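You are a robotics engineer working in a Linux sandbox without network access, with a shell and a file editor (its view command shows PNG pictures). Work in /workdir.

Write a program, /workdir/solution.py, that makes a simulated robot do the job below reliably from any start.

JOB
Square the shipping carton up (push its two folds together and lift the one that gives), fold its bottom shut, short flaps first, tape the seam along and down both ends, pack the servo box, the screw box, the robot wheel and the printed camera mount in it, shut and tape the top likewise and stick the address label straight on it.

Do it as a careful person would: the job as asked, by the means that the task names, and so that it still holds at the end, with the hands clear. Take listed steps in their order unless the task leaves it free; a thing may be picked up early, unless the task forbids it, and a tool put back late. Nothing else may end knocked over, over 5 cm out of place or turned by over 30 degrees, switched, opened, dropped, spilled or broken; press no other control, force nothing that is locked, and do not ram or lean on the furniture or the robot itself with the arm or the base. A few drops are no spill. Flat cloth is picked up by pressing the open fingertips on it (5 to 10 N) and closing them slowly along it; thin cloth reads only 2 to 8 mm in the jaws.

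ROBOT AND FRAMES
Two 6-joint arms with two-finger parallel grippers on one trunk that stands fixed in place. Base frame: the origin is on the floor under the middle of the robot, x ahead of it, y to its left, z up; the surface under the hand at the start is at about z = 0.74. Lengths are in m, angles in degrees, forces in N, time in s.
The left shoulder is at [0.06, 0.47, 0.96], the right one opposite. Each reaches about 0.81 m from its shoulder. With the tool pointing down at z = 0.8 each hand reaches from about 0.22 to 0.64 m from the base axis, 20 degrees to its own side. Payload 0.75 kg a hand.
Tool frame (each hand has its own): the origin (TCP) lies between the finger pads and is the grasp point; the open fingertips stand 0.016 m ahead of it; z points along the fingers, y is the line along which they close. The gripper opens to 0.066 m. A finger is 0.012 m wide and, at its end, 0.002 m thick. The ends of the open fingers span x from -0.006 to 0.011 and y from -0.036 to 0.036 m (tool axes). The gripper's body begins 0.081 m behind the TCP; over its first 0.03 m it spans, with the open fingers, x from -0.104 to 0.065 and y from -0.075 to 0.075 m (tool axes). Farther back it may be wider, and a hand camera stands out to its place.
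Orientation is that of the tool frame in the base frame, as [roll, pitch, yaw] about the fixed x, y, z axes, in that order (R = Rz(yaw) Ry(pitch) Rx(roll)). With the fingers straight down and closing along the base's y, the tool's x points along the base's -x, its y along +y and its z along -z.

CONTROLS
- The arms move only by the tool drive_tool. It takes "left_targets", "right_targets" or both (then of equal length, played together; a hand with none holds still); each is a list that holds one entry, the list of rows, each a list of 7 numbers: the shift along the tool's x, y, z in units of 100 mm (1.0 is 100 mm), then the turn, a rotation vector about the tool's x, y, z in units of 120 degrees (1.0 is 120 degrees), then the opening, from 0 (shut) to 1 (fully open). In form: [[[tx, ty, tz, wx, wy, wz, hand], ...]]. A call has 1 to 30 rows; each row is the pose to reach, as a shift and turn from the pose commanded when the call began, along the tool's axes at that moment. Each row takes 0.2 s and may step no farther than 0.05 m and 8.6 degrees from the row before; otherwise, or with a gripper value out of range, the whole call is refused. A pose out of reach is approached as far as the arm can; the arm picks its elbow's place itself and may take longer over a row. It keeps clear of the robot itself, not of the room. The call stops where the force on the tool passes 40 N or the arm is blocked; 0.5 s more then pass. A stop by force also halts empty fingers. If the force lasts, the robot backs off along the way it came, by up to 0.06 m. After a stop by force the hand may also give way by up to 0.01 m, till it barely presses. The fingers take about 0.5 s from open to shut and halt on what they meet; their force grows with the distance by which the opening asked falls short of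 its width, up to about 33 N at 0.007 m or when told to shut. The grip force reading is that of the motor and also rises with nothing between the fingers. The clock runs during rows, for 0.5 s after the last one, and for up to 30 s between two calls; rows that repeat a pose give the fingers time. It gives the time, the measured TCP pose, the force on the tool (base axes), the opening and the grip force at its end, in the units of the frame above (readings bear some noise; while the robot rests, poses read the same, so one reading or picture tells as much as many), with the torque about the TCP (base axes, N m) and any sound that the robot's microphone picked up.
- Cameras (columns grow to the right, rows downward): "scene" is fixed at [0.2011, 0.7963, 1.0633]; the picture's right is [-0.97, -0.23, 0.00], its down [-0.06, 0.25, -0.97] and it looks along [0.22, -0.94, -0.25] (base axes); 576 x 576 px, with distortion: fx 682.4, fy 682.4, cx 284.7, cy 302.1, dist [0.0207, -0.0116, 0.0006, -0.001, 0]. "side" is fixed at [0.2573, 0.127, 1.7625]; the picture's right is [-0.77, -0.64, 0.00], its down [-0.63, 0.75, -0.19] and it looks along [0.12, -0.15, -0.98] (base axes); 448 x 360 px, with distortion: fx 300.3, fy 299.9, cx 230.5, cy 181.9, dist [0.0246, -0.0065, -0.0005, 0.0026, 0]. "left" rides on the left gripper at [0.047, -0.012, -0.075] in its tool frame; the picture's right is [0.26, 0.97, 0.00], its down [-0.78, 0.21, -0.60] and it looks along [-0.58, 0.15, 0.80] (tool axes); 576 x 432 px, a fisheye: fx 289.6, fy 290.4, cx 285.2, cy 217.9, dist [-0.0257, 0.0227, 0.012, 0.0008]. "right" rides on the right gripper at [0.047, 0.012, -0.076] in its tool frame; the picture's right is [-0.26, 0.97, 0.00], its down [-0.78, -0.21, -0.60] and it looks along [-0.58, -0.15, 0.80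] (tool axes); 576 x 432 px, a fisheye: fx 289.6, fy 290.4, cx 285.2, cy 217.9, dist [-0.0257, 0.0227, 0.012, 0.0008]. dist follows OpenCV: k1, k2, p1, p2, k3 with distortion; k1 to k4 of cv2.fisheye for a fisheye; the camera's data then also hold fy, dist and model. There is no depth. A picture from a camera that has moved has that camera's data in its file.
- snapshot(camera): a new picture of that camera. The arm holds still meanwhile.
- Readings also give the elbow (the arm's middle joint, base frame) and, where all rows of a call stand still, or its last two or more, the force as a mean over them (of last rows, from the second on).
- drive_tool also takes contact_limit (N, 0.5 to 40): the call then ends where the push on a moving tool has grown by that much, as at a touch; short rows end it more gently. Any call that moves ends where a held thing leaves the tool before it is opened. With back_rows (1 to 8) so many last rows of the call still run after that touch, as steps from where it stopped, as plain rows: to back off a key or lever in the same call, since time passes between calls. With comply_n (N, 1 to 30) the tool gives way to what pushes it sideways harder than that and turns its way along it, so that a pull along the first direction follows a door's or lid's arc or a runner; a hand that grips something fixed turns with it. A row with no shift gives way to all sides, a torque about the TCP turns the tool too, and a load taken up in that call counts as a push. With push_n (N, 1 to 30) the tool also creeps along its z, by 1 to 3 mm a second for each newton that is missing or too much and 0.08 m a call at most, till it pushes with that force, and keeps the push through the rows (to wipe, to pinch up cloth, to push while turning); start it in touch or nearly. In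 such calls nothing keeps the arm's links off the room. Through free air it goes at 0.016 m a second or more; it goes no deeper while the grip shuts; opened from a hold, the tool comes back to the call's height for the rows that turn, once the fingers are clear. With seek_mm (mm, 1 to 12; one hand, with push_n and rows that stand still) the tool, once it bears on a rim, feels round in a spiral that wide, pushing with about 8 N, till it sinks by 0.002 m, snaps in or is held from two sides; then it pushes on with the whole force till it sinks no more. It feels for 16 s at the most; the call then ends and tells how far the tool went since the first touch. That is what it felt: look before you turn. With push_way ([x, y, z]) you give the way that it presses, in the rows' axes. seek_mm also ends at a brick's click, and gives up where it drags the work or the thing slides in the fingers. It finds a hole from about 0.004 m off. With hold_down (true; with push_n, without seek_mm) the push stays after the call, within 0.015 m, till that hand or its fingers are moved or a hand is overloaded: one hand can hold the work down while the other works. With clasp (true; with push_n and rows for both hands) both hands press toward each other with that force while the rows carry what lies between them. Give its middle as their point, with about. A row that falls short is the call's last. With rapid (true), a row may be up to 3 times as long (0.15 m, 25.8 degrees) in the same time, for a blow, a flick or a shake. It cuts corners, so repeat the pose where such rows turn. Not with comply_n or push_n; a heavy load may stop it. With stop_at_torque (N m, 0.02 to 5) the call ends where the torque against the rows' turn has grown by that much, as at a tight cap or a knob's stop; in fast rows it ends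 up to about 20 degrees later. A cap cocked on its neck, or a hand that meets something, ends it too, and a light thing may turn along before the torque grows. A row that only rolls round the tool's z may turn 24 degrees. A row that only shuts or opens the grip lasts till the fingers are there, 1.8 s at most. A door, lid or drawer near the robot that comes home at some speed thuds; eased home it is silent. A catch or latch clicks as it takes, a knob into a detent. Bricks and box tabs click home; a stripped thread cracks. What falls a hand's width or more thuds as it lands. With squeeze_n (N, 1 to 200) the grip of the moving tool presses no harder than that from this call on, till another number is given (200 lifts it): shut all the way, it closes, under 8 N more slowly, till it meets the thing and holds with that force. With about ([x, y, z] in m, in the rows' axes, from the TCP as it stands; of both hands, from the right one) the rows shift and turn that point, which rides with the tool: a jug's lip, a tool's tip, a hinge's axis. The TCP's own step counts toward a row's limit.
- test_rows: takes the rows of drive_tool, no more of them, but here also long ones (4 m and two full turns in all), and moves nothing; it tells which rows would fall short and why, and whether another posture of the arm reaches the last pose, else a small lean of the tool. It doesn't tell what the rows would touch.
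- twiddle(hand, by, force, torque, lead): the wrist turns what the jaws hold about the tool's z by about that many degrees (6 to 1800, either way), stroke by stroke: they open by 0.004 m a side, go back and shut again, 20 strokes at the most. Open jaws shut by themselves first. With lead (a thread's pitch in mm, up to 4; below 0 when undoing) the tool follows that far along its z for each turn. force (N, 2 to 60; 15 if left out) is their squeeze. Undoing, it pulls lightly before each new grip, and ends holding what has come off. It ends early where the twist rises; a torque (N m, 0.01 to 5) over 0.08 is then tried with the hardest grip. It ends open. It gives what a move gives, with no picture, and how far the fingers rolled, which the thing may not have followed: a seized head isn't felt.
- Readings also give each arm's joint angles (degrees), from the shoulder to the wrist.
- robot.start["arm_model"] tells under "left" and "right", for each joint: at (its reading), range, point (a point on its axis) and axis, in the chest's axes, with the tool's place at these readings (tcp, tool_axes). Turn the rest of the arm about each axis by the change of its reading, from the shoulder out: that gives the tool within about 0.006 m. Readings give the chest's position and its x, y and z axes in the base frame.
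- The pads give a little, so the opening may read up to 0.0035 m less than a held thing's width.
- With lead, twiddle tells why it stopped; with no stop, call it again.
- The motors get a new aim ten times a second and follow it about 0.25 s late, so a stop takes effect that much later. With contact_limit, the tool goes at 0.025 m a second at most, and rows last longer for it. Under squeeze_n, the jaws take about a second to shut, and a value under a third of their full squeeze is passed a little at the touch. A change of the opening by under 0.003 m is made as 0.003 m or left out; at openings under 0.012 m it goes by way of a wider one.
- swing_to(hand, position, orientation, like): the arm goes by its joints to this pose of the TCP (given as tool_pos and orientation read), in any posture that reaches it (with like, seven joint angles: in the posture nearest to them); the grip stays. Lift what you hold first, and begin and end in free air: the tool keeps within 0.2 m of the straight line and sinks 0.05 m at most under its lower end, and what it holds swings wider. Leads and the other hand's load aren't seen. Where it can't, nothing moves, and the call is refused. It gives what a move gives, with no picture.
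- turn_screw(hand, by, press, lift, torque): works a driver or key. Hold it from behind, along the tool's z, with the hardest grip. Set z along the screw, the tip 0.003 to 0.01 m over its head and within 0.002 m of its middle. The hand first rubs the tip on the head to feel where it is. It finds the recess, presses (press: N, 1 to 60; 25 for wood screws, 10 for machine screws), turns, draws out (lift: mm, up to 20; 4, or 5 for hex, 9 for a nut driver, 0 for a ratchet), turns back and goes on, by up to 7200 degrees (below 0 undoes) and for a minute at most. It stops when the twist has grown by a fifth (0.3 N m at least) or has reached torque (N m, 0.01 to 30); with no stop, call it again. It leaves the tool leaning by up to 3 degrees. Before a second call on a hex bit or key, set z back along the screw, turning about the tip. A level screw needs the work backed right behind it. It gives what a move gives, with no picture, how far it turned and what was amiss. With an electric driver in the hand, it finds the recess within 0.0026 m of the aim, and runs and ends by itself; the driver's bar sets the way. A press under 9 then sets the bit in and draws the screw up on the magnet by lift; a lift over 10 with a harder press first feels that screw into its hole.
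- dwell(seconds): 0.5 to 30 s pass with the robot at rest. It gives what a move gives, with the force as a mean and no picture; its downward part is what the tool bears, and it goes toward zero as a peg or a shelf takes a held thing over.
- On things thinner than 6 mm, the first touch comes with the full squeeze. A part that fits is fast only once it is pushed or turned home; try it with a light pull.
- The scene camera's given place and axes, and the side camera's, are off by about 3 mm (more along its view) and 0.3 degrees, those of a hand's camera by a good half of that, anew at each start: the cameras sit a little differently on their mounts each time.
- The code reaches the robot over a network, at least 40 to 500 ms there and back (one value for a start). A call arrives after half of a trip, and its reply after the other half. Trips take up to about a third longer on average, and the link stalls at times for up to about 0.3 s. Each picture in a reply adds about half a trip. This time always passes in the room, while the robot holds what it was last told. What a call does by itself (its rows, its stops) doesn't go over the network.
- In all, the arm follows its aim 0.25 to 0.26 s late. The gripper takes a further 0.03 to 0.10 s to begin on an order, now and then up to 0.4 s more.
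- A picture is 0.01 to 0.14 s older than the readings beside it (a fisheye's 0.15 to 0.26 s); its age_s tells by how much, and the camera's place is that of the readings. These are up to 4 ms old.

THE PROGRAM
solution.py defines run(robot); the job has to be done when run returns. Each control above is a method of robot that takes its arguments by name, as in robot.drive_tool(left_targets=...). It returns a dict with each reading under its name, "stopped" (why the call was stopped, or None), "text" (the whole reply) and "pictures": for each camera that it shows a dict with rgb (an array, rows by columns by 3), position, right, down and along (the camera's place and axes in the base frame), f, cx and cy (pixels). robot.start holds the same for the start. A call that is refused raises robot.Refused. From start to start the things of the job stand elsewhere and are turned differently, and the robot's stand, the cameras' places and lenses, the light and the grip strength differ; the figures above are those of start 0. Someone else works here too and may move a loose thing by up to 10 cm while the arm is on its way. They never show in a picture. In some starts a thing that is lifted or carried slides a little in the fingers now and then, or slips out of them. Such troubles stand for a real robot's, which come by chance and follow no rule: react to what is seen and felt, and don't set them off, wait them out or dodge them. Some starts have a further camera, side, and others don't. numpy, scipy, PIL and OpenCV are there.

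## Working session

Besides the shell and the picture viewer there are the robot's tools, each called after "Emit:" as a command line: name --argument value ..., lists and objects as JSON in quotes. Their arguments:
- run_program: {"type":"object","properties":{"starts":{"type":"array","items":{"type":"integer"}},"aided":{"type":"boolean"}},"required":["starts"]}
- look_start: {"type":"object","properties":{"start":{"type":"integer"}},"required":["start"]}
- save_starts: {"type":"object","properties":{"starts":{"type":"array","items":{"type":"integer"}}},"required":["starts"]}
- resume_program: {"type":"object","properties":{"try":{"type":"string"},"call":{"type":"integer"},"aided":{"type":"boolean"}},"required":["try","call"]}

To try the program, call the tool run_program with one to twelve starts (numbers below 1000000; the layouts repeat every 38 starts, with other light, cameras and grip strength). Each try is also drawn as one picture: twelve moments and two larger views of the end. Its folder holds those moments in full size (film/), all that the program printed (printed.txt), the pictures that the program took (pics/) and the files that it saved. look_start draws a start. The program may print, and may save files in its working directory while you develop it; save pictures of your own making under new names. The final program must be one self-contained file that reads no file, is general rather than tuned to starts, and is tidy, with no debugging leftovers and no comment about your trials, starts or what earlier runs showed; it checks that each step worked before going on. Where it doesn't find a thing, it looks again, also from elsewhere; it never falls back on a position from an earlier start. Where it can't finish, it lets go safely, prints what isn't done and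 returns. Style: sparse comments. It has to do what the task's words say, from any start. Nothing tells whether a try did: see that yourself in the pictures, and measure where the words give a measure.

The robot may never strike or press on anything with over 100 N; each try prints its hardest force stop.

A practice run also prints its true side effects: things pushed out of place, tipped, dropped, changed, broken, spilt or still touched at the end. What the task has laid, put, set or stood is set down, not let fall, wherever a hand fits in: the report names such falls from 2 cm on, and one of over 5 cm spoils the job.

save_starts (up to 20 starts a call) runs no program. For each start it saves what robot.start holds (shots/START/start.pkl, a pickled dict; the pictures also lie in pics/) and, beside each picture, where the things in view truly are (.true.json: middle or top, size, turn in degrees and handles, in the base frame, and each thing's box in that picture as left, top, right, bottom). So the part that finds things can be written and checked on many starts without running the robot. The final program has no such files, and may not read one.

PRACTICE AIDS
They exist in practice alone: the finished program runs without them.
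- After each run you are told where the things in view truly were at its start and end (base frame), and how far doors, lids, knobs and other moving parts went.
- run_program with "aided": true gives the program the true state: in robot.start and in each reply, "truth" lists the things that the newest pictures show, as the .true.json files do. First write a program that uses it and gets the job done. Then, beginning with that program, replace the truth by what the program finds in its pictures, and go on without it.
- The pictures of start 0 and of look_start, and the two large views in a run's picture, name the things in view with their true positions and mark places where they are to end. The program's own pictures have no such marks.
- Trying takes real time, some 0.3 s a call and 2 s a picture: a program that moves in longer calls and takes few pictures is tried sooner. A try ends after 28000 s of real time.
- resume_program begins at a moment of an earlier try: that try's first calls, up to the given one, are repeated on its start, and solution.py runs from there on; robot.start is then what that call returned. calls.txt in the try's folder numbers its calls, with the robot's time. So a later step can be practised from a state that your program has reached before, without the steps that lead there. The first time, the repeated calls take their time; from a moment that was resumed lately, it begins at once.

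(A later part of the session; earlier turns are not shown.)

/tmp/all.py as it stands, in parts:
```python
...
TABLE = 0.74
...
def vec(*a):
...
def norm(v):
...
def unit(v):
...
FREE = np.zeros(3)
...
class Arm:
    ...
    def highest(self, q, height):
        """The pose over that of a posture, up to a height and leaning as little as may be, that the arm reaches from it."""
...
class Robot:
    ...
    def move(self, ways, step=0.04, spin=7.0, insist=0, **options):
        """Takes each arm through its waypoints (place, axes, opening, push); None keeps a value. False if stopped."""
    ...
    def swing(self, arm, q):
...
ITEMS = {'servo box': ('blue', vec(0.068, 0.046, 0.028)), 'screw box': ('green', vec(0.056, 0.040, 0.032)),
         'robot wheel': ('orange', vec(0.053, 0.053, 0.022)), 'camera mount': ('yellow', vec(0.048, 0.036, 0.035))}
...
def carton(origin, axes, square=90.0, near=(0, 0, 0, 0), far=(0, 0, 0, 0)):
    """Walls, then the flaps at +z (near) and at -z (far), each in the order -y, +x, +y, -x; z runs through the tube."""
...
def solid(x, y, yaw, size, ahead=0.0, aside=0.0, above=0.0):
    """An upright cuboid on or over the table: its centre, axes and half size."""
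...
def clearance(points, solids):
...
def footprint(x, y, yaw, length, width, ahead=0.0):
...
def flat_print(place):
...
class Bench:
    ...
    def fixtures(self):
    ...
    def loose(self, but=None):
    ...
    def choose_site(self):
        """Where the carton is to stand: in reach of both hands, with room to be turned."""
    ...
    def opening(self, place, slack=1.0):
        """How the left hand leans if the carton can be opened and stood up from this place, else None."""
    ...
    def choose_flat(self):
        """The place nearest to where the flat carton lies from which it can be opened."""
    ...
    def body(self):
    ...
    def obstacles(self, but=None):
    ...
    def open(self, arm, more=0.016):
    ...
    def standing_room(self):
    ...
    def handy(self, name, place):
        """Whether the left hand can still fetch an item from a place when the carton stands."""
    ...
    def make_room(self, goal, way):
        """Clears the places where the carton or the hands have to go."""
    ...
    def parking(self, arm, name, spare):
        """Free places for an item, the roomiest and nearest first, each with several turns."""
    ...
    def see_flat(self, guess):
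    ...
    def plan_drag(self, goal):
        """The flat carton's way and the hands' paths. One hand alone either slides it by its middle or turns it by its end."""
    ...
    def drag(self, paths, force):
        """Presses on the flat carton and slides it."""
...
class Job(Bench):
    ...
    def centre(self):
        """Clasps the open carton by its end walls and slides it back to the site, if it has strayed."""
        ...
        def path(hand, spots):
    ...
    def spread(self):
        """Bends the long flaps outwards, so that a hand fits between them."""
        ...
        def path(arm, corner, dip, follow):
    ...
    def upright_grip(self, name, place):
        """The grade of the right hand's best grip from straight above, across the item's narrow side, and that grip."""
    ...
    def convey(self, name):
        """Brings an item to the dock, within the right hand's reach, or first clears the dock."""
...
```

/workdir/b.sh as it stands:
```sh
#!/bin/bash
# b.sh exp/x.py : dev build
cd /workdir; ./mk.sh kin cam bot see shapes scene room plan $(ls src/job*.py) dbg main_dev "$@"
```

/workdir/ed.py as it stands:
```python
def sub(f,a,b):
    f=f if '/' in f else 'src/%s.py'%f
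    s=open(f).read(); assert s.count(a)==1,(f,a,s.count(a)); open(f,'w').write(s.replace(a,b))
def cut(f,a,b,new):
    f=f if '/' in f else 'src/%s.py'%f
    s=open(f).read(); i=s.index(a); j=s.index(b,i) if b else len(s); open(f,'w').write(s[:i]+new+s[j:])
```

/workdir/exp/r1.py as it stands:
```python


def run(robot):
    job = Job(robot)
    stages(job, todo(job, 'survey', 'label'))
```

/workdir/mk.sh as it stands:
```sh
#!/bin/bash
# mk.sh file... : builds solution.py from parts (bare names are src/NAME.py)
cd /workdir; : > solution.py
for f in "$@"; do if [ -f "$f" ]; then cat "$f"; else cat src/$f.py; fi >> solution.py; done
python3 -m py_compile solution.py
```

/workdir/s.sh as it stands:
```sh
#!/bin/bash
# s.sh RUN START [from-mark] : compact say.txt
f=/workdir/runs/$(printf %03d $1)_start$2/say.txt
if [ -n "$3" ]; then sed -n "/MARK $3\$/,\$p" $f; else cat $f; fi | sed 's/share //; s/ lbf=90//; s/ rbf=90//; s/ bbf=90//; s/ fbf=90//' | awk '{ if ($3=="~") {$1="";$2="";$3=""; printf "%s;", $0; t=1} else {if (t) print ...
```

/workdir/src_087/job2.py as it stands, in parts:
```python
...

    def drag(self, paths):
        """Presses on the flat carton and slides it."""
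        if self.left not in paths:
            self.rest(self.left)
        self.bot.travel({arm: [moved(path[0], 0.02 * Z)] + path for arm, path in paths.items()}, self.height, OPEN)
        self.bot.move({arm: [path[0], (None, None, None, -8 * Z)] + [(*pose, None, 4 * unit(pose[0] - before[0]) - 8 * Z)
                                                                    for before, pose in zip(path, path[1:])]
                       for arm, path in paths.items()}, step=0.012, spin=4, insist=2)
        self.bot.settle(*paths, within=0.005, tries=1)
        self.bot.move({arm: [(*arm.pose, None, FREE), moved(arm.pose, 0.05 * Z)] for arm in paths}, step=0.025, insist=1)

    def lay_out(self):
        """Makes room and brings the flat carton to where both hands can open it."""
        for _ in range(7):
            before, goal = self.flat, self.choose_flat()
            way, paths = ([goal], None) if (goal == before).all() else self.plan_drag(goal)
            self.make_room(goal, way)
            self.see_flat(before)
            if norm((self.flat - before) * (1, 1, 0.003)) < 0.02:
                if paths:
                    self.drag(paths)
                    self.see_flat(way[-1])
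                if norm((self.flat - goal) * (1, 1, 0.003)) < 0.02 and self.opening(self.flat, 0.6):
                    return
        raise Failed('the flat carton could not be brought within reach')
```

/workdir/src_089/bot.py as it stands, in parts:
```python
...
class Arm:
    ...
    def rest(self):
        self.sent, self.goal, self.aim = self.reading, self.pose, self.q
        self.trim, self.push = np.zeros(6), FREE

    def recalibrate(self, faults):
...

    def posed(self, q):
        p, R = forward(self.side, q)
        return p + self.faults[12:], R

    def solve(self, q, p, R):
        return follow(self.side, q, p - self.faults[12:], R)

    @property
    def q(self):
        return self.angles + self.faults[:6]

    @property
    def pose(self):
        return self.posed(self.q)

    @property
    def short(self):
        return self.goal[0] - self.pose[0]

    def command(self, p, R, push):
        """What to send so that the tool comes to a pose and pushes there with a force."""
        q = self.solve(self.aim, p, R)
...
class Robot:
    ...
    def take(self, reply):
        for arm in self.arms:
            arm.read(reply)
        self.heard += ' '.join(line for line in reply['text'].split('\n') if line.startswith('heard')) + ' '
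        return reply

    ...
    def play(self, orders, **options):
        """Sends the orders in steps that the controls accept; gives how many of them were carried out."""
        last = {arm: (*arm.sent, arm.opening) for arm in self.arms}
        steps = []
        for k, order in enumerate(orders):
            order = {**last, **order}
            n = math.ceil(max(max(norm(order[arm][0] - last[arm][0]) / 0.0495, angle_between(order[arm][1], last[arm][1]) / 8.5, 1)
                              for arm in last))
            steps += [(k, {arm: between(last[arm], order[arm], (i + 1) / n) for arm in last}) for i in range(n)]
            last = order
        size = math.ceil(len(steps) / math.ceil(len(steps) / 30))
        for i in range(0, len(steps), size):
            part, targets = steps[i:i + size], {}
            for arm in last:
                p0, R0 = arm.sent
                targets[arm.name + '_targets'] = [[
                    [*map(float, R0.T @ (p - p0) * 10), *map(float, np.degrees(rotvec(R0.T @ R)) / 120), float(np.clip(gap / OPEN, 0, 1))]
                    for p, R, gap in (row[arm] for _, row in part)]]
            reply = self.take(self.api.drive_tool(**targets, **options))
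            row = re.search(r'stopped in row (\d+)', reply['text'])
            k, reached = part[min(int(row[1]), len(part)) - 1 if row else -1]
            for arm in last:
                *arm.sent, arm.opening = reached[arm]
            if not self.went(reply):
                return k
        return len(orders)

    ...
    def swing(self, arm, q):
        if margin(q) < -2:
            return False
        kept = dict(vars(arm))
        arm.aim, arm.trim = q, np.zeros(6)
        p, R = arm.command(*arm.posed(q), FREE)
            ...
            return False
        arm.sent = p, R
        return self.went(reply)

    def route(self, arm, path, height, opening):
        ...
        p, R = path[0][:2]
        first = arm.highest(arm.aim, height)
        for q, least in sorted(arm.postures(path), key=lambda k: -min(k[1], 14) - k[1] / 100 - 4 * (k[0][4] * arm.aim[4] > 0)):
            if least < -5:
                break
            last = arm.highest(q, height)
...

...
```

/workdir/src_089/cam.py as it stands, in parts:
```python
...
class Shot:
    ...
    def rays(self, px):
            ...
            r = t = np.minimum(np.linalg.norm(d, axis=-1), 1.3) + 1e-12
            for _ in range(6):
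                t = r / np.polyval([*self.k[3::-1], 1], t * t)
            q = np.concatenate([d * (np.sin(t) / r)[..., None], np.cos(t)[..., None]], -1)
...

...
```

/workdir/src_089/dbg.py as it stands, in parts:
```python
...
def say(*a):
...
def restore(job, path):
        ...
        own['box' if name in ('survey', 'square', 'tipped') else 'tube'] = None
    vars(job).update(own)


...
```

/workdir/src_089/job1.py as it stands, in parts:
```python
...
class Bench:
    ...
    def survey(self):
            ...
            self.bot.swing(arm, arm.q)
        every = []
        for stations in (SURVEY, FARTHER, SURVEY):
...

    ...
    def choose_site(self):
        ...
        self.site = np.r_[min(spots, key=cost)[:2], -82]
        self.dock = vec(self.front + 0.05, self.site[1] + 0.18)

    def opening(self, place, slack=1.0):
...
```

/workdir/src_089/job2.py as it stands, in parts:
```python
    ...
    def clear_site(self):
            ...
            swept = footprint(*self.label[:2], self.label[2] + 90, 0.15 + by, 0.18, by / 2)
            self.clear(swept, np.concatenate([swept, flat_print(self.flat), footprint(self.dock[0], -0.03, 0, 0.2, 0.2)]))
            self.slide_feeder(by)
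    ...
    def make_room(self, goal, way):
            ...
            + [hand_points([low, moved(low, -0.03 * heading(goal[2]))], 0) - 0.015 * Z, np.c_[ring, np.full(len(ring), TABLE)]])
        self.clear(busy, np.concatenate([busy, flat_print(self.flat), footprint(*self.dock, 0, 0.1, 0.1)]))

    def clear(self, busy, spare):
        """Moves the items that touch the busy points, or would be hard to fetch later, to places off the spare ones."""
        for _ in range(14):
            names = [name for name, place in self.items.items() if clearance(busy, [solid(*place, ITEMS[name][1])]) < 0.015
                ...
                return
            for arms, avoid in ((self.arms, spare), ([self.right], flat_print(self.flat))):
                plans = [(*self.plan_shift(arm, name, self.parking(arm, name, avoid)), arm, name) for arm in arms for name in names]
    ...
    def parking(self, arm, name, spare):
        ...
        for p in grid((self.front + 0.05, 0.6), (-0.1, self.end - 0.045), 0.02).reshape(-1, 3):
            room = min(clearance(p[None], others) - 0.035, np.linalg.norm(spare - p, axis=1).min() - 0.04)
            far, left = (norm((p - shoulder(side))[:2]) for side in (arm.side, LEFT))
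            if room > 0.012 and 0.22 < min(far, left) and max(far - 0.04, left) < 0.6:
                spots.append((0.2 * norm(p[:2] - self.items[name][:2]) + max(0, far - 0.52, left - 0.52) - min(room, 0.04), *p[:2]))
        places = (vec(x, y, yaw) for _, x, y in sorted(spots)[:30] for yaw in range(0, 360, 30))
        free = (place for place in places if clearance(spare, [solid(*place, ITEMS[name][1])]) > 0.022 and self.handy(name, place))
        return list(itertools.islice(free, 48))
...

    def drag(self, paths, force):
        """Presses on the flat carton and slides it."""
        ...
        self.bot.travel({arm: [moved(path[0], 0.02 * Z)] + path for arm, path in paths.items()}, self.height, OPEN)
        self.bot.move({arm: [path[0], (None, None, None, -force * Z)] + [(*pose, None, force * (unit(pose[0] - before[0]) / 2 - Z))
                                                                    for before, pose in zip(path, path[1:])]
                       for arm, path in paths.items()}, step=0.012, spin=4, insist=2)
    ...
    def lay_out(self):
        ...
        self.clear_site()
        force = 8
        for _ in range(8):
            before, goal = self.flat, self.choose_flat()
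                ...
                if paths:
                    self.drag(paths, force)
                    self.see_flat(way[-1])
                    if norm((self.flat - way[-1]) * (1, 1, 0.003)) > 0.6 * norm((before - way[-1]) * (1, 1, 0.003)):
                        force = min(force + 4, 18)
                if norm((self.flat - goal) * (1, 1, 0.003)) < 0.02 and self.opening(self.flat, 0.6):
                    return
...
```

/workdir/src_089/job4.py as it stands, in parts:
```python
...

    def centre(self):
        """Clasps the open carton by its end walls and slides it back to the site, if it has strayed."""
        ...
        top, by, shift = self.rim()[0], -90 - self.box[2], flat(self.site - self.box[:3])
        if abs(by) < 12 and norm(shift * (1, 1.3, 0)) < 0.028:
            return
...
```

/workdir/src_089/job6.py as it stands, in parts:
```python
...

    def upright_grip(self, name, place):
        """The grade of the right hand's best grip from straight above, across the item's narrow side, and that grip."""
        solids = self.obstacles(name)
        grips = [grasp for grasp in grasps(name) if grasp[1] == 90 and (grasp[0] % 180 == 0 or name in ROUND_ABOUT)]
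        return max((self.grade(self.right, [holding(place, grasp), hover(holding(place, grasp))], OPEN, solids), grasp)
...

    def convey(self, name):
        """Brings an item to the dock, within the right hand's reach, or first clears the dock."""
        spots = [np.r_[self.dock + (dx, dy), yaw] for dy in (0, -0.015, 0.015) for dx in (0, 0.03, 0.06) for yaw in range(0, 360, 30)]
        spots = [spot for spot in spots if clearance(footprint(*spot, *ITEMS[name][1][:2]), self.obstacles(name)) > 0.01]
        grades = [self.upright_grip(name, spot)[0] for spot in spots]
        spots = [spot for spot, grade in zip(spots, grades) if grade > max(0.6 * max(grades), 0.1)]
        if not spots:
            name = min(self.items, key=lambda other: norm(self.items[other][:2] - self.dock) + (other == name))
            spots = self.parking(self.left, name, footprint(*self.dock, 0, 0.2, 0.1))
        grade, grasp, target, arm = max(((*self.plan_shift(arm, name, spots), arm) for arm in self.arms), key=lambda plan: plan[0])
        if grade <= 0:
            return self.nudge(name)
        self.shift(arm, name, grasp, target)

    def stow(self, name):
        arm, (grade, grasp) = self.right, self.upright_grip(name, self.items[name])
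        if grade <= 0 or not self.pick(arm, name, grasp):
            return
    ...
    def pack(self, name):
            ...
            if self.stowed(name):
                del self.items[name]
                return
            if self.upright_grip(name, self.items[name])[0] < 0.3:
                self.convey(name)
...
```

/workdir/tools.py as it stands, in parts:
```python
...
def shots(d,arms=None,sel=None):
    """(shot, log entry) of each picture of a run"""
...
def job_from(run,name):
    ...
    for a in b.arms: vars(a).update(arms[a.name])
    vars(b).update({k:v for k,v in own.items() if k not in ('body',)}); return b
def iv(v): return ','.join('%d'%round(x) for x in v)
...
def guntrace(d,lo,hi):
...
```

```bash
cd /workdir && cat > e90.py <<'E'
from ed import *
# re-anchoring
sub('bot',"""        self.sent, self.goal, self.aim = self.reading, self.pose, self.q
        self.trim, self.push = np.zeros(6), FREE
""","""        \"\"\"Goes on from where the arm stands. What it is told there is known only roughly until its next swing.\"\"\"
        self.sent, self.goal, self.aim = self.reading, self.pose, self.q
        self.trim, self.push, self.adrift = np.zeros(6), FREE, True
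""")
sub('bot',"        arm.sent = p, R\n","        arm.sent, arm.adrift = (p, R), False\n")
sub('bot',"""        first = arm.highest(arm.aim, height)
        for q,""","""        first = arm.highest(arm.aim, height)
        if arm.adrift and self.move({arm: [first]}):
            self.swing(arm, arm.aim)
        for q,""")
sub('job1',"""        for arm in self.arms:
            self.bot.swing(arm, arm.q)
        every = []""","""        every = []""")
# parking
sub('job2',"""            room = min(clearance(p[None], others) - 0.035, np.linalg.norm(spare - p, axis=1).min() - 0.04)
""","""            rooms = clearance(p[None], others) - 0.035, np.linalg.norm(spare - p, axis=1).min() - 0.04
""")
sub('job2',"if room > 0.012 and 0.22 <","if rooms[0] > 0.012 and rooms[1] > -0.02 and 0.22 <")
sub('job2',"- min(room, 0.04), *p[:2]))","- min(*rooms, 0.04), *p[:2]))")
# drag force
sub('job2',"    def drag(self, paths, force):","    def drag(self, paths):")
sub('job2',"""        self.bot.move({arm: [path[0], (None, None, None, -force * Z)] + [(*pose, None, force * (unit(pose[0] - before[0]) / 2 - Z))
                                                                    for before, pose in zip(path, path[1:])]""",
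"""        self.bot.move({arm: [path[0], (None, None, None, -9 * Z)] + [(*pose, None, 4.5 * unit(pose[0] - before[0]) - 9 * Z)
                                                                for before, pose in zip(path, path[1:])]""")
sub('job2',"        force = 8\n","")
sub('job2',"""                    self.drag(paths, force)
                    self.see_flat(way[-1])
                    if norm((self.flat - way[-1]) * (1, 1, 0.003)) > 0.6 * norm((before - way[-1]) * (1, 1, 0.003)):
                        force = min(force + 4, 18)
""","""                    self.drag(paths)
                    self.see_flat(way[-1])
""")
# dock
sub('job1',"        self.dock = vec(self.front + 0.05, self.site[1] + 0.18)\n","")
sub('job1',"""    @property
    def height(self):""","""    @property
    def dock(self):
        \"\"\"Where the left hand lays an item for the right hand.\"\"\"
        return vec(self.front + 0.05, (self.site if self.box is None else self.box)[1] + 0.18)

    @property
    def height(self):""")
sub('job4',"    def centre(self):","    def centre(self, within=0.028):")
sub('job4',"(1, 1.3, 0)) < 0.028:","(1, 1.3, 0)) < within:")
cut('job6',"    def convey(self, name):","        grade, grasp, target, arm = max(((*self.plan_shift",'''    def convey(self, name):
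        """Brings an item to the dock, within the right hand's reach, or first clears the dock of other items or of the carton."""
        spots = [np.r_[self.dock + (dx, dy), yaw] for dy in (0, -0.015, 0.015) for dx in (0, 0.03, 0.06, -0.012) for yaw in range(0, 360, 30)]
        if self.box[1] > -0.155 and all(self.upright_grip(name, spot, [self.body()])[0] < 0.35 for spot in spots):
            self.site[1] = -0.168
            return self.centre(0)
        solids = self.obstacles(name)
        spots = [spot for spot in spots if clearance(footprint(*spot, *ITEMS[name][1][:2]), solids) > 0.01]
        grades = [self.upright_grip(name, spot, solids)[0] for spot in spots]
        spots = [spot for spot, grade in zip(spots, grades) if grade > max(0.6 * max(grades), 0.1)]
        if not spots:
            name = min(self.items, key=lambda other: norm(self.items[other][:2] - self.dock) + (other == name))
            spots = self.parking(self.left, name, footprint(*self.dock, 0, 0.2, 0.1))
''')
sub('job6',"    def upright_grip(self, name, place):","    def upright_grip(self, name, place, solids):")
sub('job6',"""        solids = self.obstacles(name)
        grips =""","        grips =")
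sub('job6',"self.right, self.upright_grip(name, self.items[name])\n","self.right, self.upright_grip(name, self.items[name], self.obstacles(name))\n")
sub('job6',"if self.upright_grip(name, self.items[name])[0] < 0.3:","if self.upright_grip(name, self.items[name], self.obstacles(name))[0] < 0.3:")
sub('job6',"        for _ in range(6):\n            self.spread()","        for _ in range(7):\n            self.spread()")
sub('/workdir/tools.py',"if k not in ('body',)}","if k not in ('body','dock')}")
sub('dbg',"    vars(job).update(own)\n","    own.pop('dock', 0); vars(job).update(own)\n")
E
python3 e90.py && ./b.sh exp/stand_in.py exp/r1.py && grep -n "fakearm" -A6 tools.py | head -12 && python3 t41.py | head -12 | cut -c1-220
cat > t42.py <<'E'
from tools import *
import glob
for run in ('088_start140','088_start122','088_start144','088_start118','088_start114','088_start124','088_start132','088_start142','088_start135'):
    job = job_from(run,'upright'); job.box[4::2]=-35
    out=[]
    for by in (-0.12,-0.135,-0.15,-0.168):
        job.box[:3]=job.site[0],by,-88
        spots = [np.r_[job.dock + (dx, dy), yaw] for dy in (0, -0.015, 0.015) for dx in (0, 0.03, 0.06, -0.012) for yaw in range(0, 180, 30)]
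        out.append('%.2f'%max(job.upright_grip('servo box', s, [job.body()])[0] for s in spots))
    print(run,job.front,job.site,*out)
E
python3 t42.py
```

```text
22:def fakearm(side,angles=None,faults=None):
23-    a=Arm.__new__(Arm); a.side=side; a.name='left' if side==LEFT else 'right'; a.faults=np.zeros(15) if faults is None else np.r_[faults,np.zeros(3)][:15]; a.angles=None if angles is None else np.array(angles); return a
24-def picfiles(d): return [f for f in sorted(glob.glob(d+'/pics/*.png'),key=lambda f:int(os.path.basename(f).split('_')[0])) if not os.path.basename(f).startswith('000')]
25-def shots(d,arms=None,sel=None):
26-    """(shot, log entry) of each picture of a run"""
27-    L=[j for j in log(d) if j['pic']]; F=picfiles(d); F=F[len(F)-len(L):]; out=[]; white={}
28-    for k,(f,j) in enumerate(zip(F,L)):
--
32:            a=arms[n] if arms else fakearm(LEFT if n=='left' else RIGHT,faults=j[n]['faults']); a.angles=np.array(j[n]['angles'])
33-        s=Shot(loadpic(f),j.get('white',{}).get(n) and np.array(j['white'][n]),a); s.file=f; out.append((s,j))
34-    return out
35-def things(js):
{'servo box': '382,52,137', 'screw box': '542,250,227', 'robot wheel': '410,254,0', 'camera mount': '375,160,0'} [  0.5105  -0.1234 -89.8948]
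[  0.465  -0.09  -90.   ] ['left', 'right']
(0.393, 0.039, -43) busy 0.000 True
left 0 [] (-1, None, None)
 first (1, (0, 90, np.float64(0.046)))
right 0 [] (-1, None, None)
 first (-1, (180, 114, np.float64(0.046)))
(0.436, 0.081, -63) busy 0.000 True
left 0 [] (-1, None, None)
 first (1, (180, 114, np.float64(0.046)))
right 0 [] (-1, None, None)
 first (-1, (180, 114, np.float64(0.046)))
088_start140 0.325 [  0.39  -0.14 -82.  ] -0.20 0.13 0.18 0.68
088_start122 0.275 [  0.375  -0.14  -82.   ] 0.24 0.41 0.80 1.00
088_start144 0.22999999999999998 [  0.35  -0.14 -82.  ] 0.54 0.91 1.00 1.00
088_start118 0.225 [  0.35  -0.14 -82.  ] 0.58 0.94 1.00 1.00
088_start114 0.22999999999999998 [  0.35  -0.14 -82.  ] 0.56 0.92 1.00 1.00
088_start124 0.225 [  0.35  -0.14 -82.  ] 0.65 0.99 1.00 1.00
088_start132 0.225 [  0.35  -0.16 -82.  ] 0.59 0.95 1.00 1.00
088_start142 0.28500000000000003 [  0.385  -0.14  -82.   ] 0.24 0.24 0.67 1.00
088_start135 0.225 [  0.35  -0.14 -82.  ] 0.65 0.99 1.00 1.00
```

```bash
cd /workdir && python3 - <<'E'
from ed import *
sub('job6',"self.site[1] = -0.168","self.site[1] = -0.166")
sub('job6',"""                del self.items[name]
                return
""","""                del self.items[name]
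                return None if self.items else self.choose_site()
""")
E
./b.sh exp/stand_in.py exp/r1.py; cat > t41.py <<'E'
from tools import *
job = job_from('088_start140','failed_square')
goal=job.choose_flat(); way,paths=job.plan_drag(goal)
def clear(busy,spare):
    name='servo box'
    others=job.fixtures()+job.loose(name)+[job.standing_room()]
    for x in np.arange(0.455,0.6,0.02):
        row=[]
        for y in np.arange(0.06,0.22,0.02):
            b=max((clearance(spare,[solid(x,y,yaw,ITEMS[name][1])]),yaw) for yaw in range(0,180,30))
            row.append('%2d/%2d/%d'%(1000*(clearance(vec(x,y,TABLE)[None],others)-0.035),b[0]*1000,job.handy(name,vec(x,y,b[1]))))
        print('%.3f'%x,*row)
    k=np.linalg.norm(spare-vec(0.48,0.15,TABLE),axis=1).argsort()[:5]; print(spare[k])
job.clear=clear
job.make_room(goal,way)
print(job.opening(goal,0.6))
E
python3 t41.py
```

```text
0.455 29/ 0/1 48/ 0/1 35/ 0/1 25/ 0/1 21/ 0/1 21/ 0/1 15/ 0/1 -1/13/1
0.475 26/ 0/1 46/ 0/1 51/ 0/1 44/ 0/1 41/ 0/1 41/ 0/1 26/ 0/1 12/11/1
0.495 27/ 0/1 47/ 0/1 62/ 0/1 62/ 0/1 52/ 0/1 35/ 0/1 20/ 0/1  5/11/1
0.515 34/ 9/0 45/14/0 45/ 9/1 45/ 1/1 44/ 0/1 25/ 0/1  7/ 1/1 -7/15/1
0.535 30/16/0 30/23/0 30/20/0 30/16/0 30/16/1 20/16/1  0/18/1 -18/26/1
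0.555 10/16/0 10/28/0 10/28/0 10/28/0 10/28/0 10/28/0  4/36/1 -11/41/1
0.575 -9/16/0 -9/30/1 -9/36/0 -9/36/0 -9/37/0 -9/39/1 -4/45/1  3/52/1
0.595 -29/16/0 -29/36/0 -29/39/0 -29/39/0 -29/39/0 -29/42/1 -16/51/1  3/63/1
[[0.495  0.1351 0.7624]
 [0.495  0.1651 0.7624]
 [0.495  0.1488 0.7821]
 [0.443  0.1351 0.7624]
 [0.443  0.1651 0.7624]]
(0, 55)
```

```bash
cd /workdir && python3 - <<'E'
from ed import *
sub('job2',"self.clear(swept, np.concatenate([swept, flat_print(self.flat), footprint(self.dock[0], -0.03, 0, 0.2, 0.2)]))","self.clear(swept, footprint(self.dock[0], -0.03, 0, 0.2, 0.2))")
sub('job2',"self.clear(busy, np.concatenate([busy, flat_print(self.flat), footprint(*self.dock, 0, 0.1, 0.1)]))","self.clear(busy, footprint(*self.dock, 0, 0.1, 0.1))")
sub('job2','''would be hard to fetch later, to places off the spare ones."""
''','''would be hard to fetch later, if possible not onto the spare ones."""
        taken = np.r_[busy, flat_print(self.flat)]
''')
sub('job2',"((self.arms, spare), ([self.right], flat_print(self.flat)))","((self.arms, np.r_[taken, spare]), (self.arms, taken), ([self.right], flat_print(self.flat)))")
E
./b.sh exp/stand_in.py exp/r1.py; cat > t41.py <<'E'
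from tools import *
for ck in ('survey','failed_square'):
    job = job_from('088_start140',ck)
    goal=job.choose_flat(); way,paths=job.plan_drag(goal)
    def shift(arm,name,grasp,target): print('shift',arm.name,name,iv(job.items[name]*(1000,1000,1)),iv(target*(1000,1000,1))); job.items[name]=target
    def nudge(name): print('nudge',name); raise SystemExit
    job.shift,job.nudge=shift,nudge
    try: job.make_room(goal,way)
    except SystemExit: pass
E
python3 t41.py;  W=170 ./s.sh 88 140 square | sed -n '1,/MARK upright/p' | sed 's/ lw=[0-9]*//; s/stopped in row/r/' | cut -c1-150 | head -64
```

```text
shift left camera mount 447,39,105 375,160,0
nudge servo box
nudge servo box
536 #275 MARK square
557 #288 fit 436,-134,-89,90 0.30 (328,-128,866 -82)
557 #288 fit 400,-129,-82,76,1,2,-4,6 0.82 (328,-128,866 -82)
557 #288 stand (328,-128,866 -82)
557 #288 MARK stood
580 #303 STOP r 1 (left hand): the held thing left the tool; the commanded pose is now the 
586 #307 fit 411,-81,-82,85,1,2,-2,39 0.82 (339,-90,866 -82)
586 #307 fold_short (339,-90,866 -82)
608 #323 fit 404,-135,-82,87,1,-1,-2,2 0.81 (331,-146,866 -82)
638 #344 fit 407,-153,-81,88,2,63,-3,0 0.74 (336,-167,866 -82) rbf=65
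638 #344 fold_short (336,-167,866 -82) rbf=65
669 #365 fit 406,-147,-83,89,3,64,-2,64 0.82 (334,-158,866 -83) lbf=66 rbf=65
669 #365 fold_short (334,-158,866 -83) lbf=66 rbf=65
687 #373 crease (329,-160,866 -81) lbf=66 rbf=88
696 #378 STOP r 8 (right hand): the held thing left the tool; the commanded pose is now the
703 #381 crease (332,-162,866 -80) lbf=93 rbf=88
706 #384 fit 403,-149,-79,86,3,70,-3,83 0.78 (332,-162,866 -80) lbf=93 rbf=88
724 #392 crease (327,-170,866 -76) lbf=88 rbf=98
734 #397 STOP r 8 (right hand): the held thing left the tool; the commanded pose is now the
735 #398 STOP r 1 (right hand): the held thing left the tool; the commanded pose is now the
742 #401 crease (329,-170,866 -76) lbf=98 rbf=98
745 #404 fit 396,-151,-76,86,5,77,-5,94 0.82 (329,-170,866 -76) lbf=98 rbf=98
758 #410 STOP r 8 (right hand): the held thing left the tool; the commanded pose is now the
759 #411 STOP r 1 (right hand): the held thing left the tool; the commanded pose is now the
766 #414 crease (330,-180,866 -73) lbf=95 rbf=100
770 #417 fit 400,-156,-72,85,0,88,-2,92 0.80 (330,-180,866 -73) lbf=95 rbf=100
791 #433 fit 390,-146,-80,86,3,98,-3,92 0.84 (319,-158,866 -80) lbf=95 rbf=100
817 #451 bend_long (315,-133,862 -95) fbf=53 lbf=95 rbf=99
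820 #454 fit 385,-139,-95,89,49,97,2,94 0.67 (315,-133,862 -95) fbf=53 lbf=95 rbf=99
820 #454 fold_long (315,-133,862 -95) fbf=53 lbf=95 rbf=99
848 #472 bend_long (311,-142,862 -99) bbf=53 fbf=53 ftf=-2 lbf=95 rbf=99
850 #475 fit 381,-152,-99,88,45,95,54,101 0.80 (311,-142,862 -99) bbf=53 fbf=53 lbf=95 rbf=99
850 #475 fold_long (311,-142,862 -99) bbf=53 fbf=53 lbf=95 rbf=99
850 #475 MARK folded
872 #491 fit 392,-141,-94,88,45,90,54,104 0.80 (320,-137,862 -94) bbf=53 fbf=52 lbf=94 rbf=99
880 #496 hold_shut (321,-137,862 -94) bbf=82 fbf=82 lbf=94 rbf=99
899 #510 take_gun (321,-137,862 -94) bbf=86 fbf=84 lbf=94 rbf=99
 rip -8,1,13 phi 37/-1; rip 7,-1,12 phi 37/-1; rip 23,-1,14 phi 37/-1; rip 46,1,13 phi 37/-1; rip 64,0,13 phi 36/-1; rip 81,1,13 phi 31/-1; rip 97,1,1
935 #549 tape (320,-137,862 -94) lbf=94 rbf=99
 snap 395,264,-101 phi 87/15;
945 #555 lay_gun (320,-137,862 -94) lbf=94 rbf=99
949 #558 fit 392,-142,-94,89,92,90,90,108 0.77 (320,-137,862 -94) lbf=94 rbf=99
953 #561 least_tape -0.00
953 #561 least_tape 0.22
974 #577 fit 392,-139,-153,88,92,82,89,109 0.72 (363,-73,866 -152) lbf=94 rbf=99
997 #593 fit 391,-141,-209,88,88,81,87,103 0.76 (434,-79,866 152) lbf=94 rbf=99
1019 #609 fit 394,-142,-270,87,69,104,90,94 0.81 (475,-147,866 90) lbf=94 rbf=99
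1027 #614 hold_shut (479,-148,866 90) ftf=3 lbf=94 rbf=99
1046 #628 take_gun (479,-148,866 90) ftf=3 lbf=94 rbf=99
 rip -11,-6,10 phi 36/-1; rip 44,-4,8 phi 38/-1; rip 60,-3,9 phi 36/-1; rip 77,-2,11 phi 30/-1; rip 92,-2,9 phi 22/0; rip 120,-8,-19 phi 4/-1; rip 120
1081 #667 tape (478,-148,866 90) lbf=94 rbf=99
1091 #673 lay_gun (478,-148,866 90) lbf=94 rbf=99
1095 #676 fit 397,-144,-90,88,86,88,83,110 0.82 (478,-148,866 90) lbf=94 rbf=99
1100 #679 least_tape 0.35
1100 #679 least_tape 0.23
1100 #679 MARK sealed
1120 #695 fit 395,-140,-87,88,85,90,86,123 0.81 (477,-142,866 92) btf=-2 lbf=94 rbf=99
1148 #712 fit 484,-139,-88,93 0.95 (489,-142,742 92) lbf=93
1148 #712 fit 439,-139,-88,92,86,90,80,122 0.57 (489,-142,742 92) lbf=93
1148 #712 tip_over (489,-142,742 92) lbf=93
1148 #712 MARK tipped
1170 #726 fit 445,-135,-82,97 0.63 (326,-157,793 98) lbf=92 rbf=96
1170 #726 fit 397,-141,-82,91,3,4,-2,2 0.88 (326,-157,793 98) lbf=92 rbf=96
1170 #726 stand (326,-157,793 98) lbf=92 rbf=96
```

```bash
cd /workdir && python3 - <<'E'
from ed import *
sub('job2',"ITEMS[name][1])]) > 0.022 and self.handy","ITEMS[name][1])]) > 0.016 and self.handy")
E
./b.sh exp/stand_in.py exp/r1.py; python3 t41.py; W=400 ./s.sh 88 144 folded2 | sed 's/ lw=[0-9]*//; s/stopped in row/r/; s/ lbf=[0-9]*//; s/ rbf=[0-9]*//; s/ phi [-0-9]*\/[-0-9]*//g' | grep -v "fit\|_gun\|hold_shut" | head -24
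```

```text
shift left camera mount 447,39,105 375,160,0
shift left servo box 526,49,127 535,160,90
shift left servo box 382,52,137 535,160,90
1496 #1020 MARK folded2
1516 #1034 STOP r 6 (right hand): the held thing left the tool; the commanded pose is now the
1516 #1034 FAILED Failed('something slipped out of the right hand') line 2330, in _moved line 409, in move line 437, in play line 449, in went
1516 #1034 MARK failed_sealed2
1554 #1056 fallen 449,-606,10,0 true 441,-609,769 11 tilt 0
 rip -14,0,12; rip 17,0,12; rip 37,0,12; rip 58,-1,10; rip 76,1,11; rip 92,2,9; snap 121,-6,-31;
1617 #1113 tape (265,-146,792 89) btf=90 ftf=90 ltf=90 rtf=90
1636 #1125 least_tape -0.00
1636 #1125 least_tape -0.01
 rip -19,-3,11; rip -5,-2,11; rip 13,-1,12; rip 34,0,11; rip 53,1,12; rip 73,1,12; rip 99,3,11; snap 123,-9,-39;
1699 #1183 tape (265,-148,792 89) btf=90 ftf=90 ltf=90 rtf=90
1718 #1195 least_tape -0.00
1718 #1195 least_tape -0.01
 rip -15,-1,11; rip 16,-1,12; rip 35,1,12; rip 54,-2,12; rip 75,0,11; rip 102,2,10; snap 125,-9,-39;
1782 #1255 tape (266,-151,792 89) btf=90 ftf=90 ltf=90 rtf=90
1801 #1267 least_tape -0.00
1801 #1267 least_tape 0.00
 rip -21,-3,11; rip -7,-3,11; rip 12,-2,11; rip 33,0,11; rip 52,-1,10; rip 72,1,10; rip 86,3,11; rip 98,3,10; snap 124,-5,-39;
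1866 #1327 tape (267,-152,792 89) btf=90 ftf=90 ltf=90 rtf=90
1885 #1339 least_tape -0.00
1885 #1339 least_tape -0.00
 rip -15,-4,11; rip 16,0,12; rip 36,0,12; rip 58,-1,10; rip 76,0,10; rip 92,1,10; snap 124,-6,-37;
1948 #1398 tape (267,-154,792 89) btf=90 ftf=90 ltf=90 rtf=90
1967 #1410 least_tape -0.00
```

```bash
cd /workdir && sed -n '/^def least_tape/,/^def /p' src/scene.py; sed -n '/^def mont/,/^def /p;/^def guntrace/,/^def /p' tools.py; python3 - <<'E'
from tools import *
d='runs/088_start144'
S=[(s,j) for s,j in shots(d) if 1113<j['n']<=1125 or 1183<j['n']<=1195]
print([(j['n'],os.path.basename(s.file)) for s,j in S])
ims=[cv2.imread(s.file) for s,j in S if 'scene' not in s.file][:8]
ims=[cv2.resize(i,(432,324)) for i in ims]
cv2.imwrite('v/a.png',np.vstack([np.hstack(ims[:4]),np.hstack(ims[4:8])]))
E
```

```text
def least_tape(shots, top, way, across):
    """By how much the worst stretch of half a seam and its tail is more orange than the card beside it, in its best view."""
    stretches = [(top + k * way, way, Z) for k in (0.01, 0.03, 0.05, 0.07, 0.09)] + [(top + 0.1085 * way - k * Z, Z, way) for k in (0.02, 0.04)]
    contrasts = []
    for middle, along, normal in stretches:
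        points = middle + vec(-0.046, -0.038, -0.014, -0.008, 0.008, 0.014, 0.038, 0.046)[:, None, None] * across + np.linspace(-0.006, 0.006, 5)[:, None] * along
        views = [shot.at(shot.a - shot.b, px).mean(1) for shot in shots
                 if shot.inside(px := shot.project(points)).all() and unit(shot.eye - middle) @ normal > 0.2]
        contrasts.append(max((np.median(view[2:6]) - np.median(view[[0, 1, 6, 7]]) for view in views), default=0))
    return min(contrasts)
def mont(files, out='v/a.png', cols=3, scale=1.0, labels=None):
    ims=[cv2.imread(f) if isinstance(f,str) else f for f in files]
    ims=[cv2.resize(i,None,fx=scale,fy=scale,interpolation=cv2.INTER_CUBIC if scale>1 else cv2.INTER_AREA) if scale!=1 else i.copy() for i in ims]
    h=max(i.shape[0] for i in ims); w=max(i.shape[1] for i in ims)
    rows=(len(ims)+cols-1)//cols
    M=np.zeros((rows*h,cols*w,3),np.uint8)
    for k,i in enumerate(ims):
        if labels: cv2.putText(i,str(labels[k]),(4,16),cv2.FONT_HERSHEY_SIMPLEX,0.5,(0,255,255),1)
        M[(k//cols)*h:(k//cols)*h+i.shape[0],(k%cols)*w:(k%cols)*w+i.shape[1]]=i
    cv2.imwrite(out,M)
def loadpic(f):
def guntrace(d,lo,hi):
    from scipy.optimize import least_squares
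    for j in log(d):
        T=things([j]); g=T.get('red tape gun'); c0=T.get('shipping carton')
        if not(lo<=j['n']<=hi) or j['pic'] or not g or not c0: continue
        a=fakearm(RIGHT,j['right']['angles'],j['right']['faults']); p,R=a.pose
        c,h,H=np.array(g['centre']),np.array(g['handles'][0]),np.column_stack([Z,Y,-X])
        def held(x):
            G=R@turn(Y,x[2])@turn(X,x[3])@H
            return p-G@(GUN_GRIP+vec(x[0],0,x[1]))+R[:,1]*x[4],G
        def res(x):
            o,G=held(x); return np.r_[(o-c)/0.001,(o+G@vec(-0.094,-0.018,0)-h)/0.001,x/vec(0.02,0.02,20,20,0.003)]
        G=held(least_squares(res,np.zeros(5),x_scale=[0.01,0.01,5,5,0.01]).x)[1]; ro=c+G@vec(0.141,-0.05,0)
        u=heading(c0['yaw']); u=u*np.sign(-u[1]); w=np.cross(Z,u); f=np.array(c0['centre']); top=f+w*0.0769*np.sign(0.35-f[0])+(TALL/2+0.003)*Z; B=np.column_stack([u,w,Z]); gg=B.T@G
        print(j['n'],'n',iv(R.T@(ro-p)*1000),'ro',iv((ro-top)@B*1000),'phi %.0f'%math.degrees(math.atan2(-gg[2,0],-gg[0,0])),'sh',iv(np.array(j['right']['short'])@B*1000),'box',iv(f*1000),j['heard'][7:])
def wire(s,faces,col=(0,255,0),im=None):
[(1114, '1177_scene.png'), (1121, '1184_left.png'), (1122, '1185_right.png'), (1124, '1187_left.png'), (1125, '1188_right.png'), (1184, '1247_scene.png'), (1191, '1254_left.png'), (1192, '1255_right.png'), (1194, '1257_left.png'), (1195, '1258_right.png')]
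```

View /workdir/v/a.png

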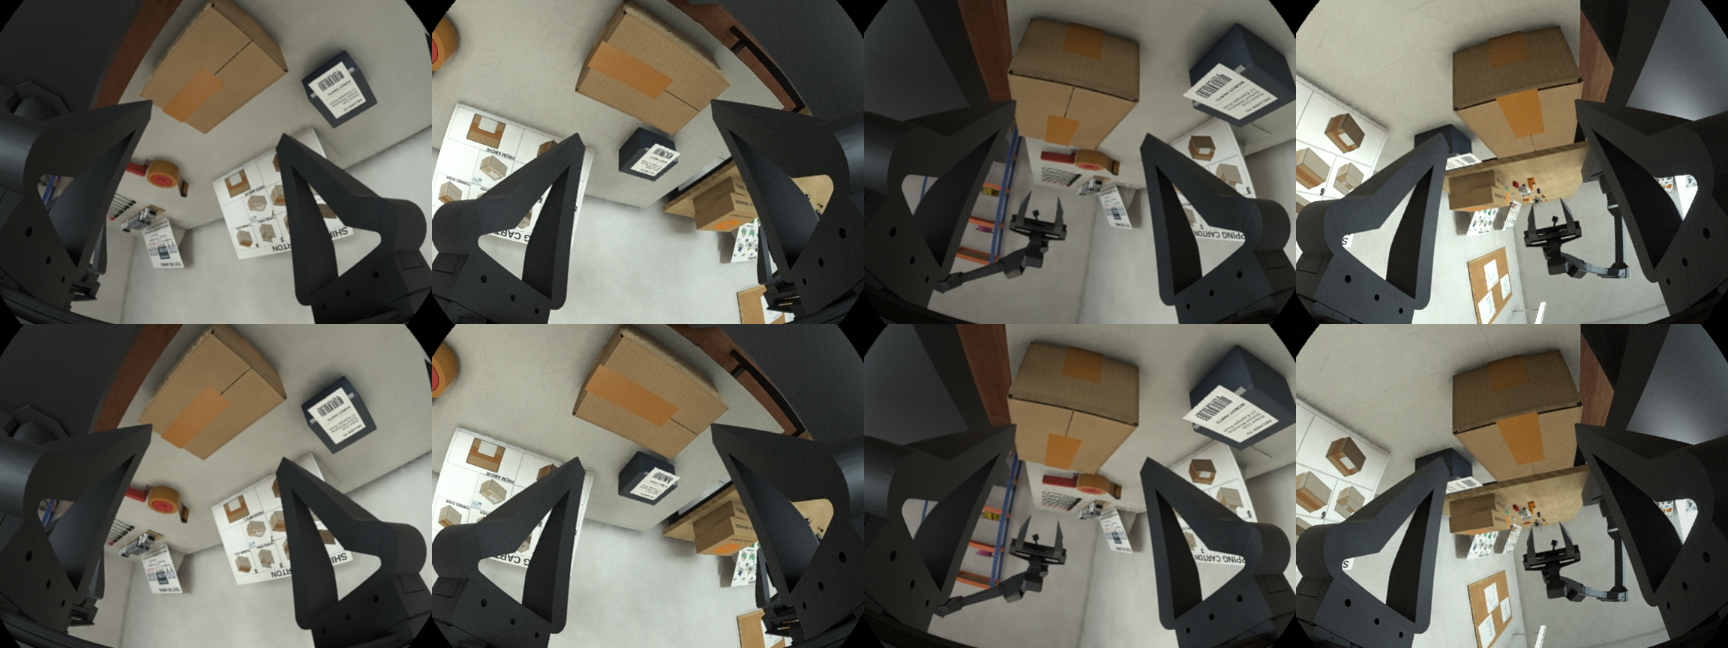

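```bash
cd /workdir && python3 - <<'E'
from tools import *
guntrace('runs/088_start144',1160,1183)
print()
import re
L=[l for l in open('runs/088_start144/say.txt')]
print([ (l.split()[1],l.split()[-1]) for l in L if 'least' in l][-10:])
E
./s.sh 88 144 folded2 | grep -n "STOP\|FAILED\|SHORT" | cut -c1-100
```

```text
1160 n -16,-8,236 ro 34,0,11 phi 37 sh 0,-1,-4 box 265,-147,792 rip
1162 n -16,-7,235 ro 53,1,12 phi 36 sh 0,-1,-4 box 265,-147,792 rip
1164 n -15,-8,235 ro 73,1,12 phi 31 sh 0,-2,-4 box 265,-147,792 rip
1166 n -13,-8,236 ro 88,1,11 phi 23 sh 0,-2,-4 box 265,-147,792 
1168 n -14,-7,236 ro 99,3,11 phi 14 sh 0,-3,-4 box 265,-147,792 rip
1170 n -8,-35,234 ro 110,-2,11 phi 6 sh -3,-3,-2 box 265,-148,792 
1171 n -9,-38,234 ro 131,-3,6 phi 6 sh -4,-2,-2 box 265,-148,792 
1172 n -10,-37,234 ro 131,-2,-18 phi 5 sh -3,-2,-1 box 265,-148,792 
1173 n -10,-49,232 ro 121,-1,-26 phi 8 sh 1,-3,-3 box 265,-148,792 
1174 n -11,-56,231 ro 121,-4,-42 phi 9 sh 2,-2,-2 box 265,-148,792 
1175 n -12,-56,231 ro 121,-2,-50 phi 9 sh 0,-3,-3 box 265,-148,792 
1176 n -12,-57,230 ro 122,-3,-60 phi 10 sh 0,-4,-2 box 265,-148,792 
1177 n -13,-55,230 ro 143,2,-46 phi 10 sh -2,-4,-1 box 265,-148,792 
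1178 n -14,-55,230 ro 148,1,-37 phi 52 sh -2,-1,-1 box 265,-148,792 
1179 n -13,-56,230 ro 145,-1,-36 phi 52 sh 0,-2,-1 box 265,-148,792 
1180 n -14,-56,230 ro 129,-2,-36 phi 53 sh 0,0,0 box 265,-148,792 
1181 n -13,-56,230 ro 123,-9,-39 phi 54 sh 1,3,3 box 265,-148,792 snap
1182 n -12,-56,230 ro 166,-5,-24 phi 56 sh 0,1,1 box 265,-148,792 
1183 n -14,-55,230 ro 166,-3,-23 phi 56 sh 0,1,0 box 265,-148,792 

[('#1718', '-0.00'), ('#1718', '-0.01'), ('#1789', '-0.00'), ('#1789', '0.19'), ('#1908', '0.02'), ('#1908', '0.16'), ('#2037', '0.01'), ('#2037', '0.42'), ('#2155', '0.62'), ('#2155', '0.41')]
3:1516 #1034 STOP stopped in row 6 (right hand): the held thing left the tool; the commanded pose is
4:1516 #1034 FAILED Failed('something slipped out of the right hand') line 2330, in _moved line 409,
54:2040 #1474 FAILED Failed('the seam could not be taped')
111:2696 #2020 FAILED Failed('the seam could not be taped')
```

```bash
cd /workdir && grep -n "^ROLLER\|^GUN_GRIP\|ROLLER *[,=]" src/s*.py | head; cat > t43.py <<'E'
from tools import *
import io,contextlib,sys,re
for d in sorted(glob.glob(sys.argv[1])):
    L=[l.split() for l in open(d+'/say.txt')]
    ends=[int(w[1][1:]) for w in L if len(w)>2 and w[2]=='tape']
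    out=[]
    for e in ends:
        f=io.StringIO()
        with contextlib.redirect_stdout(f): guntrace(d,e-19,e)
        rows=[r.split() for r in f.getvalue().split('\n') if r]
        W=[r for r in rows if int(r[6])<25 and int(r[4].split(',')[2])<-12 and int(r[4].split(',')[0])<127]
        if not W: out.append('-'); continue
        r=W[-1]
        out.append('n%s,%s phi%s u%s z%s rip%d'%(*r[2].split(',')[1:],r[6],*r[4].split(',')[::2],sum('rip' in x[-1] for x in W)))
    print(d[5:],' | '.join(out))
E
python3 t43.py 'runs/088_start1[1-4]*'
```

```text
src/shapes.py:12:ROLLER = vec(0, -0.032, 0.233)
088_start114 n-42,233 phi7 u123 z-52 rip1 | n-37,228 phi5 u120 z-47 rip2 | n-44,226 phi6 u119 z-49 rip2 | n-55,232 phi9 u122 z-59 rip4
088_start118 n-58,225 phi9 u119 z-64 rip2 | n-58,222 phi10 u123 z-65 rip2 | n-58,221 phi10 u124 z-61 rip3 | n-57,222 phi9 u120 z-59 rip3
088_start122 n-58,232 phi9 u119 z-65 rip2 | n-49,232 phi7 u124 z-55 rip2 | n-57,228 phi9 u124 z-61 rip3 | n-57,231 phi9 u119 z-60 rip3
088_start124 n-41,230 phi5 u118 z-47 rip3 | n-38,231 phi5 u124 z-45 rip2 | n-39,231 phi5 u124 z-44 rip3 | n-36,230 phi4 u120 z-40 rip3
088_start132 n-42,238 phi6 u126 z-52 rip1 | n-41,237 phi6 u118 z-50 rip2 | n-39,236 phi5 u119 z-44 rip3 | n-39,236 phi5 u125 z-43 rip2
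088_start135 n-39,226 phi5 u120 z-48 rip3 | n-38,227 phi5 u125 z-47 rip2 | n-54,226 phi9 u124 z-60 rip3 | n-57,223 phi10 u121 z-61 rip3
088_start138 
088_start140 n-46,222 phi6 u125 z-47 rip2 | n-41,221 phi5 u120 z-47 rip2
088_start142 n-47,231 phi7 u119 z-52 rip2 | n-40,227 phi5 u124 z-45 rip3 | n-44,227 phi6 u125 z-46 rip3 | n-42,227 phi5 u118 z-44 rip3
088_start144 n-59,225 phi10 u121 z-66 rip1 | n-60,227 phi10 u122 z-65 rip1 | n-46,229 phi7 u121 z-50 rip0 | n-57,230 phi10 u122 z-60 rip0 | n-53,229 phi9 u123 z-57 rip0 | n-50,233 phi8 u121 z-54 rip0 | n-51,231 phi9 u121 z-56 rip0 | n-56,225 phi10 u122 z-59 rip1 | n-56,230 phi10 u121 z-60 rip0 | n-45,232 phi7 u121 z-49 rip0 | n-50,229 phi8 u121 z-52 rip0 | n-51,230 phi8 u121 z-54 rip1 | n-60,233 phi11 u121 z-66 rip2 | n-50,228 phi8 u120 z-53 rip1 | n-43,230 phi7 u120 z-48 rip1
```

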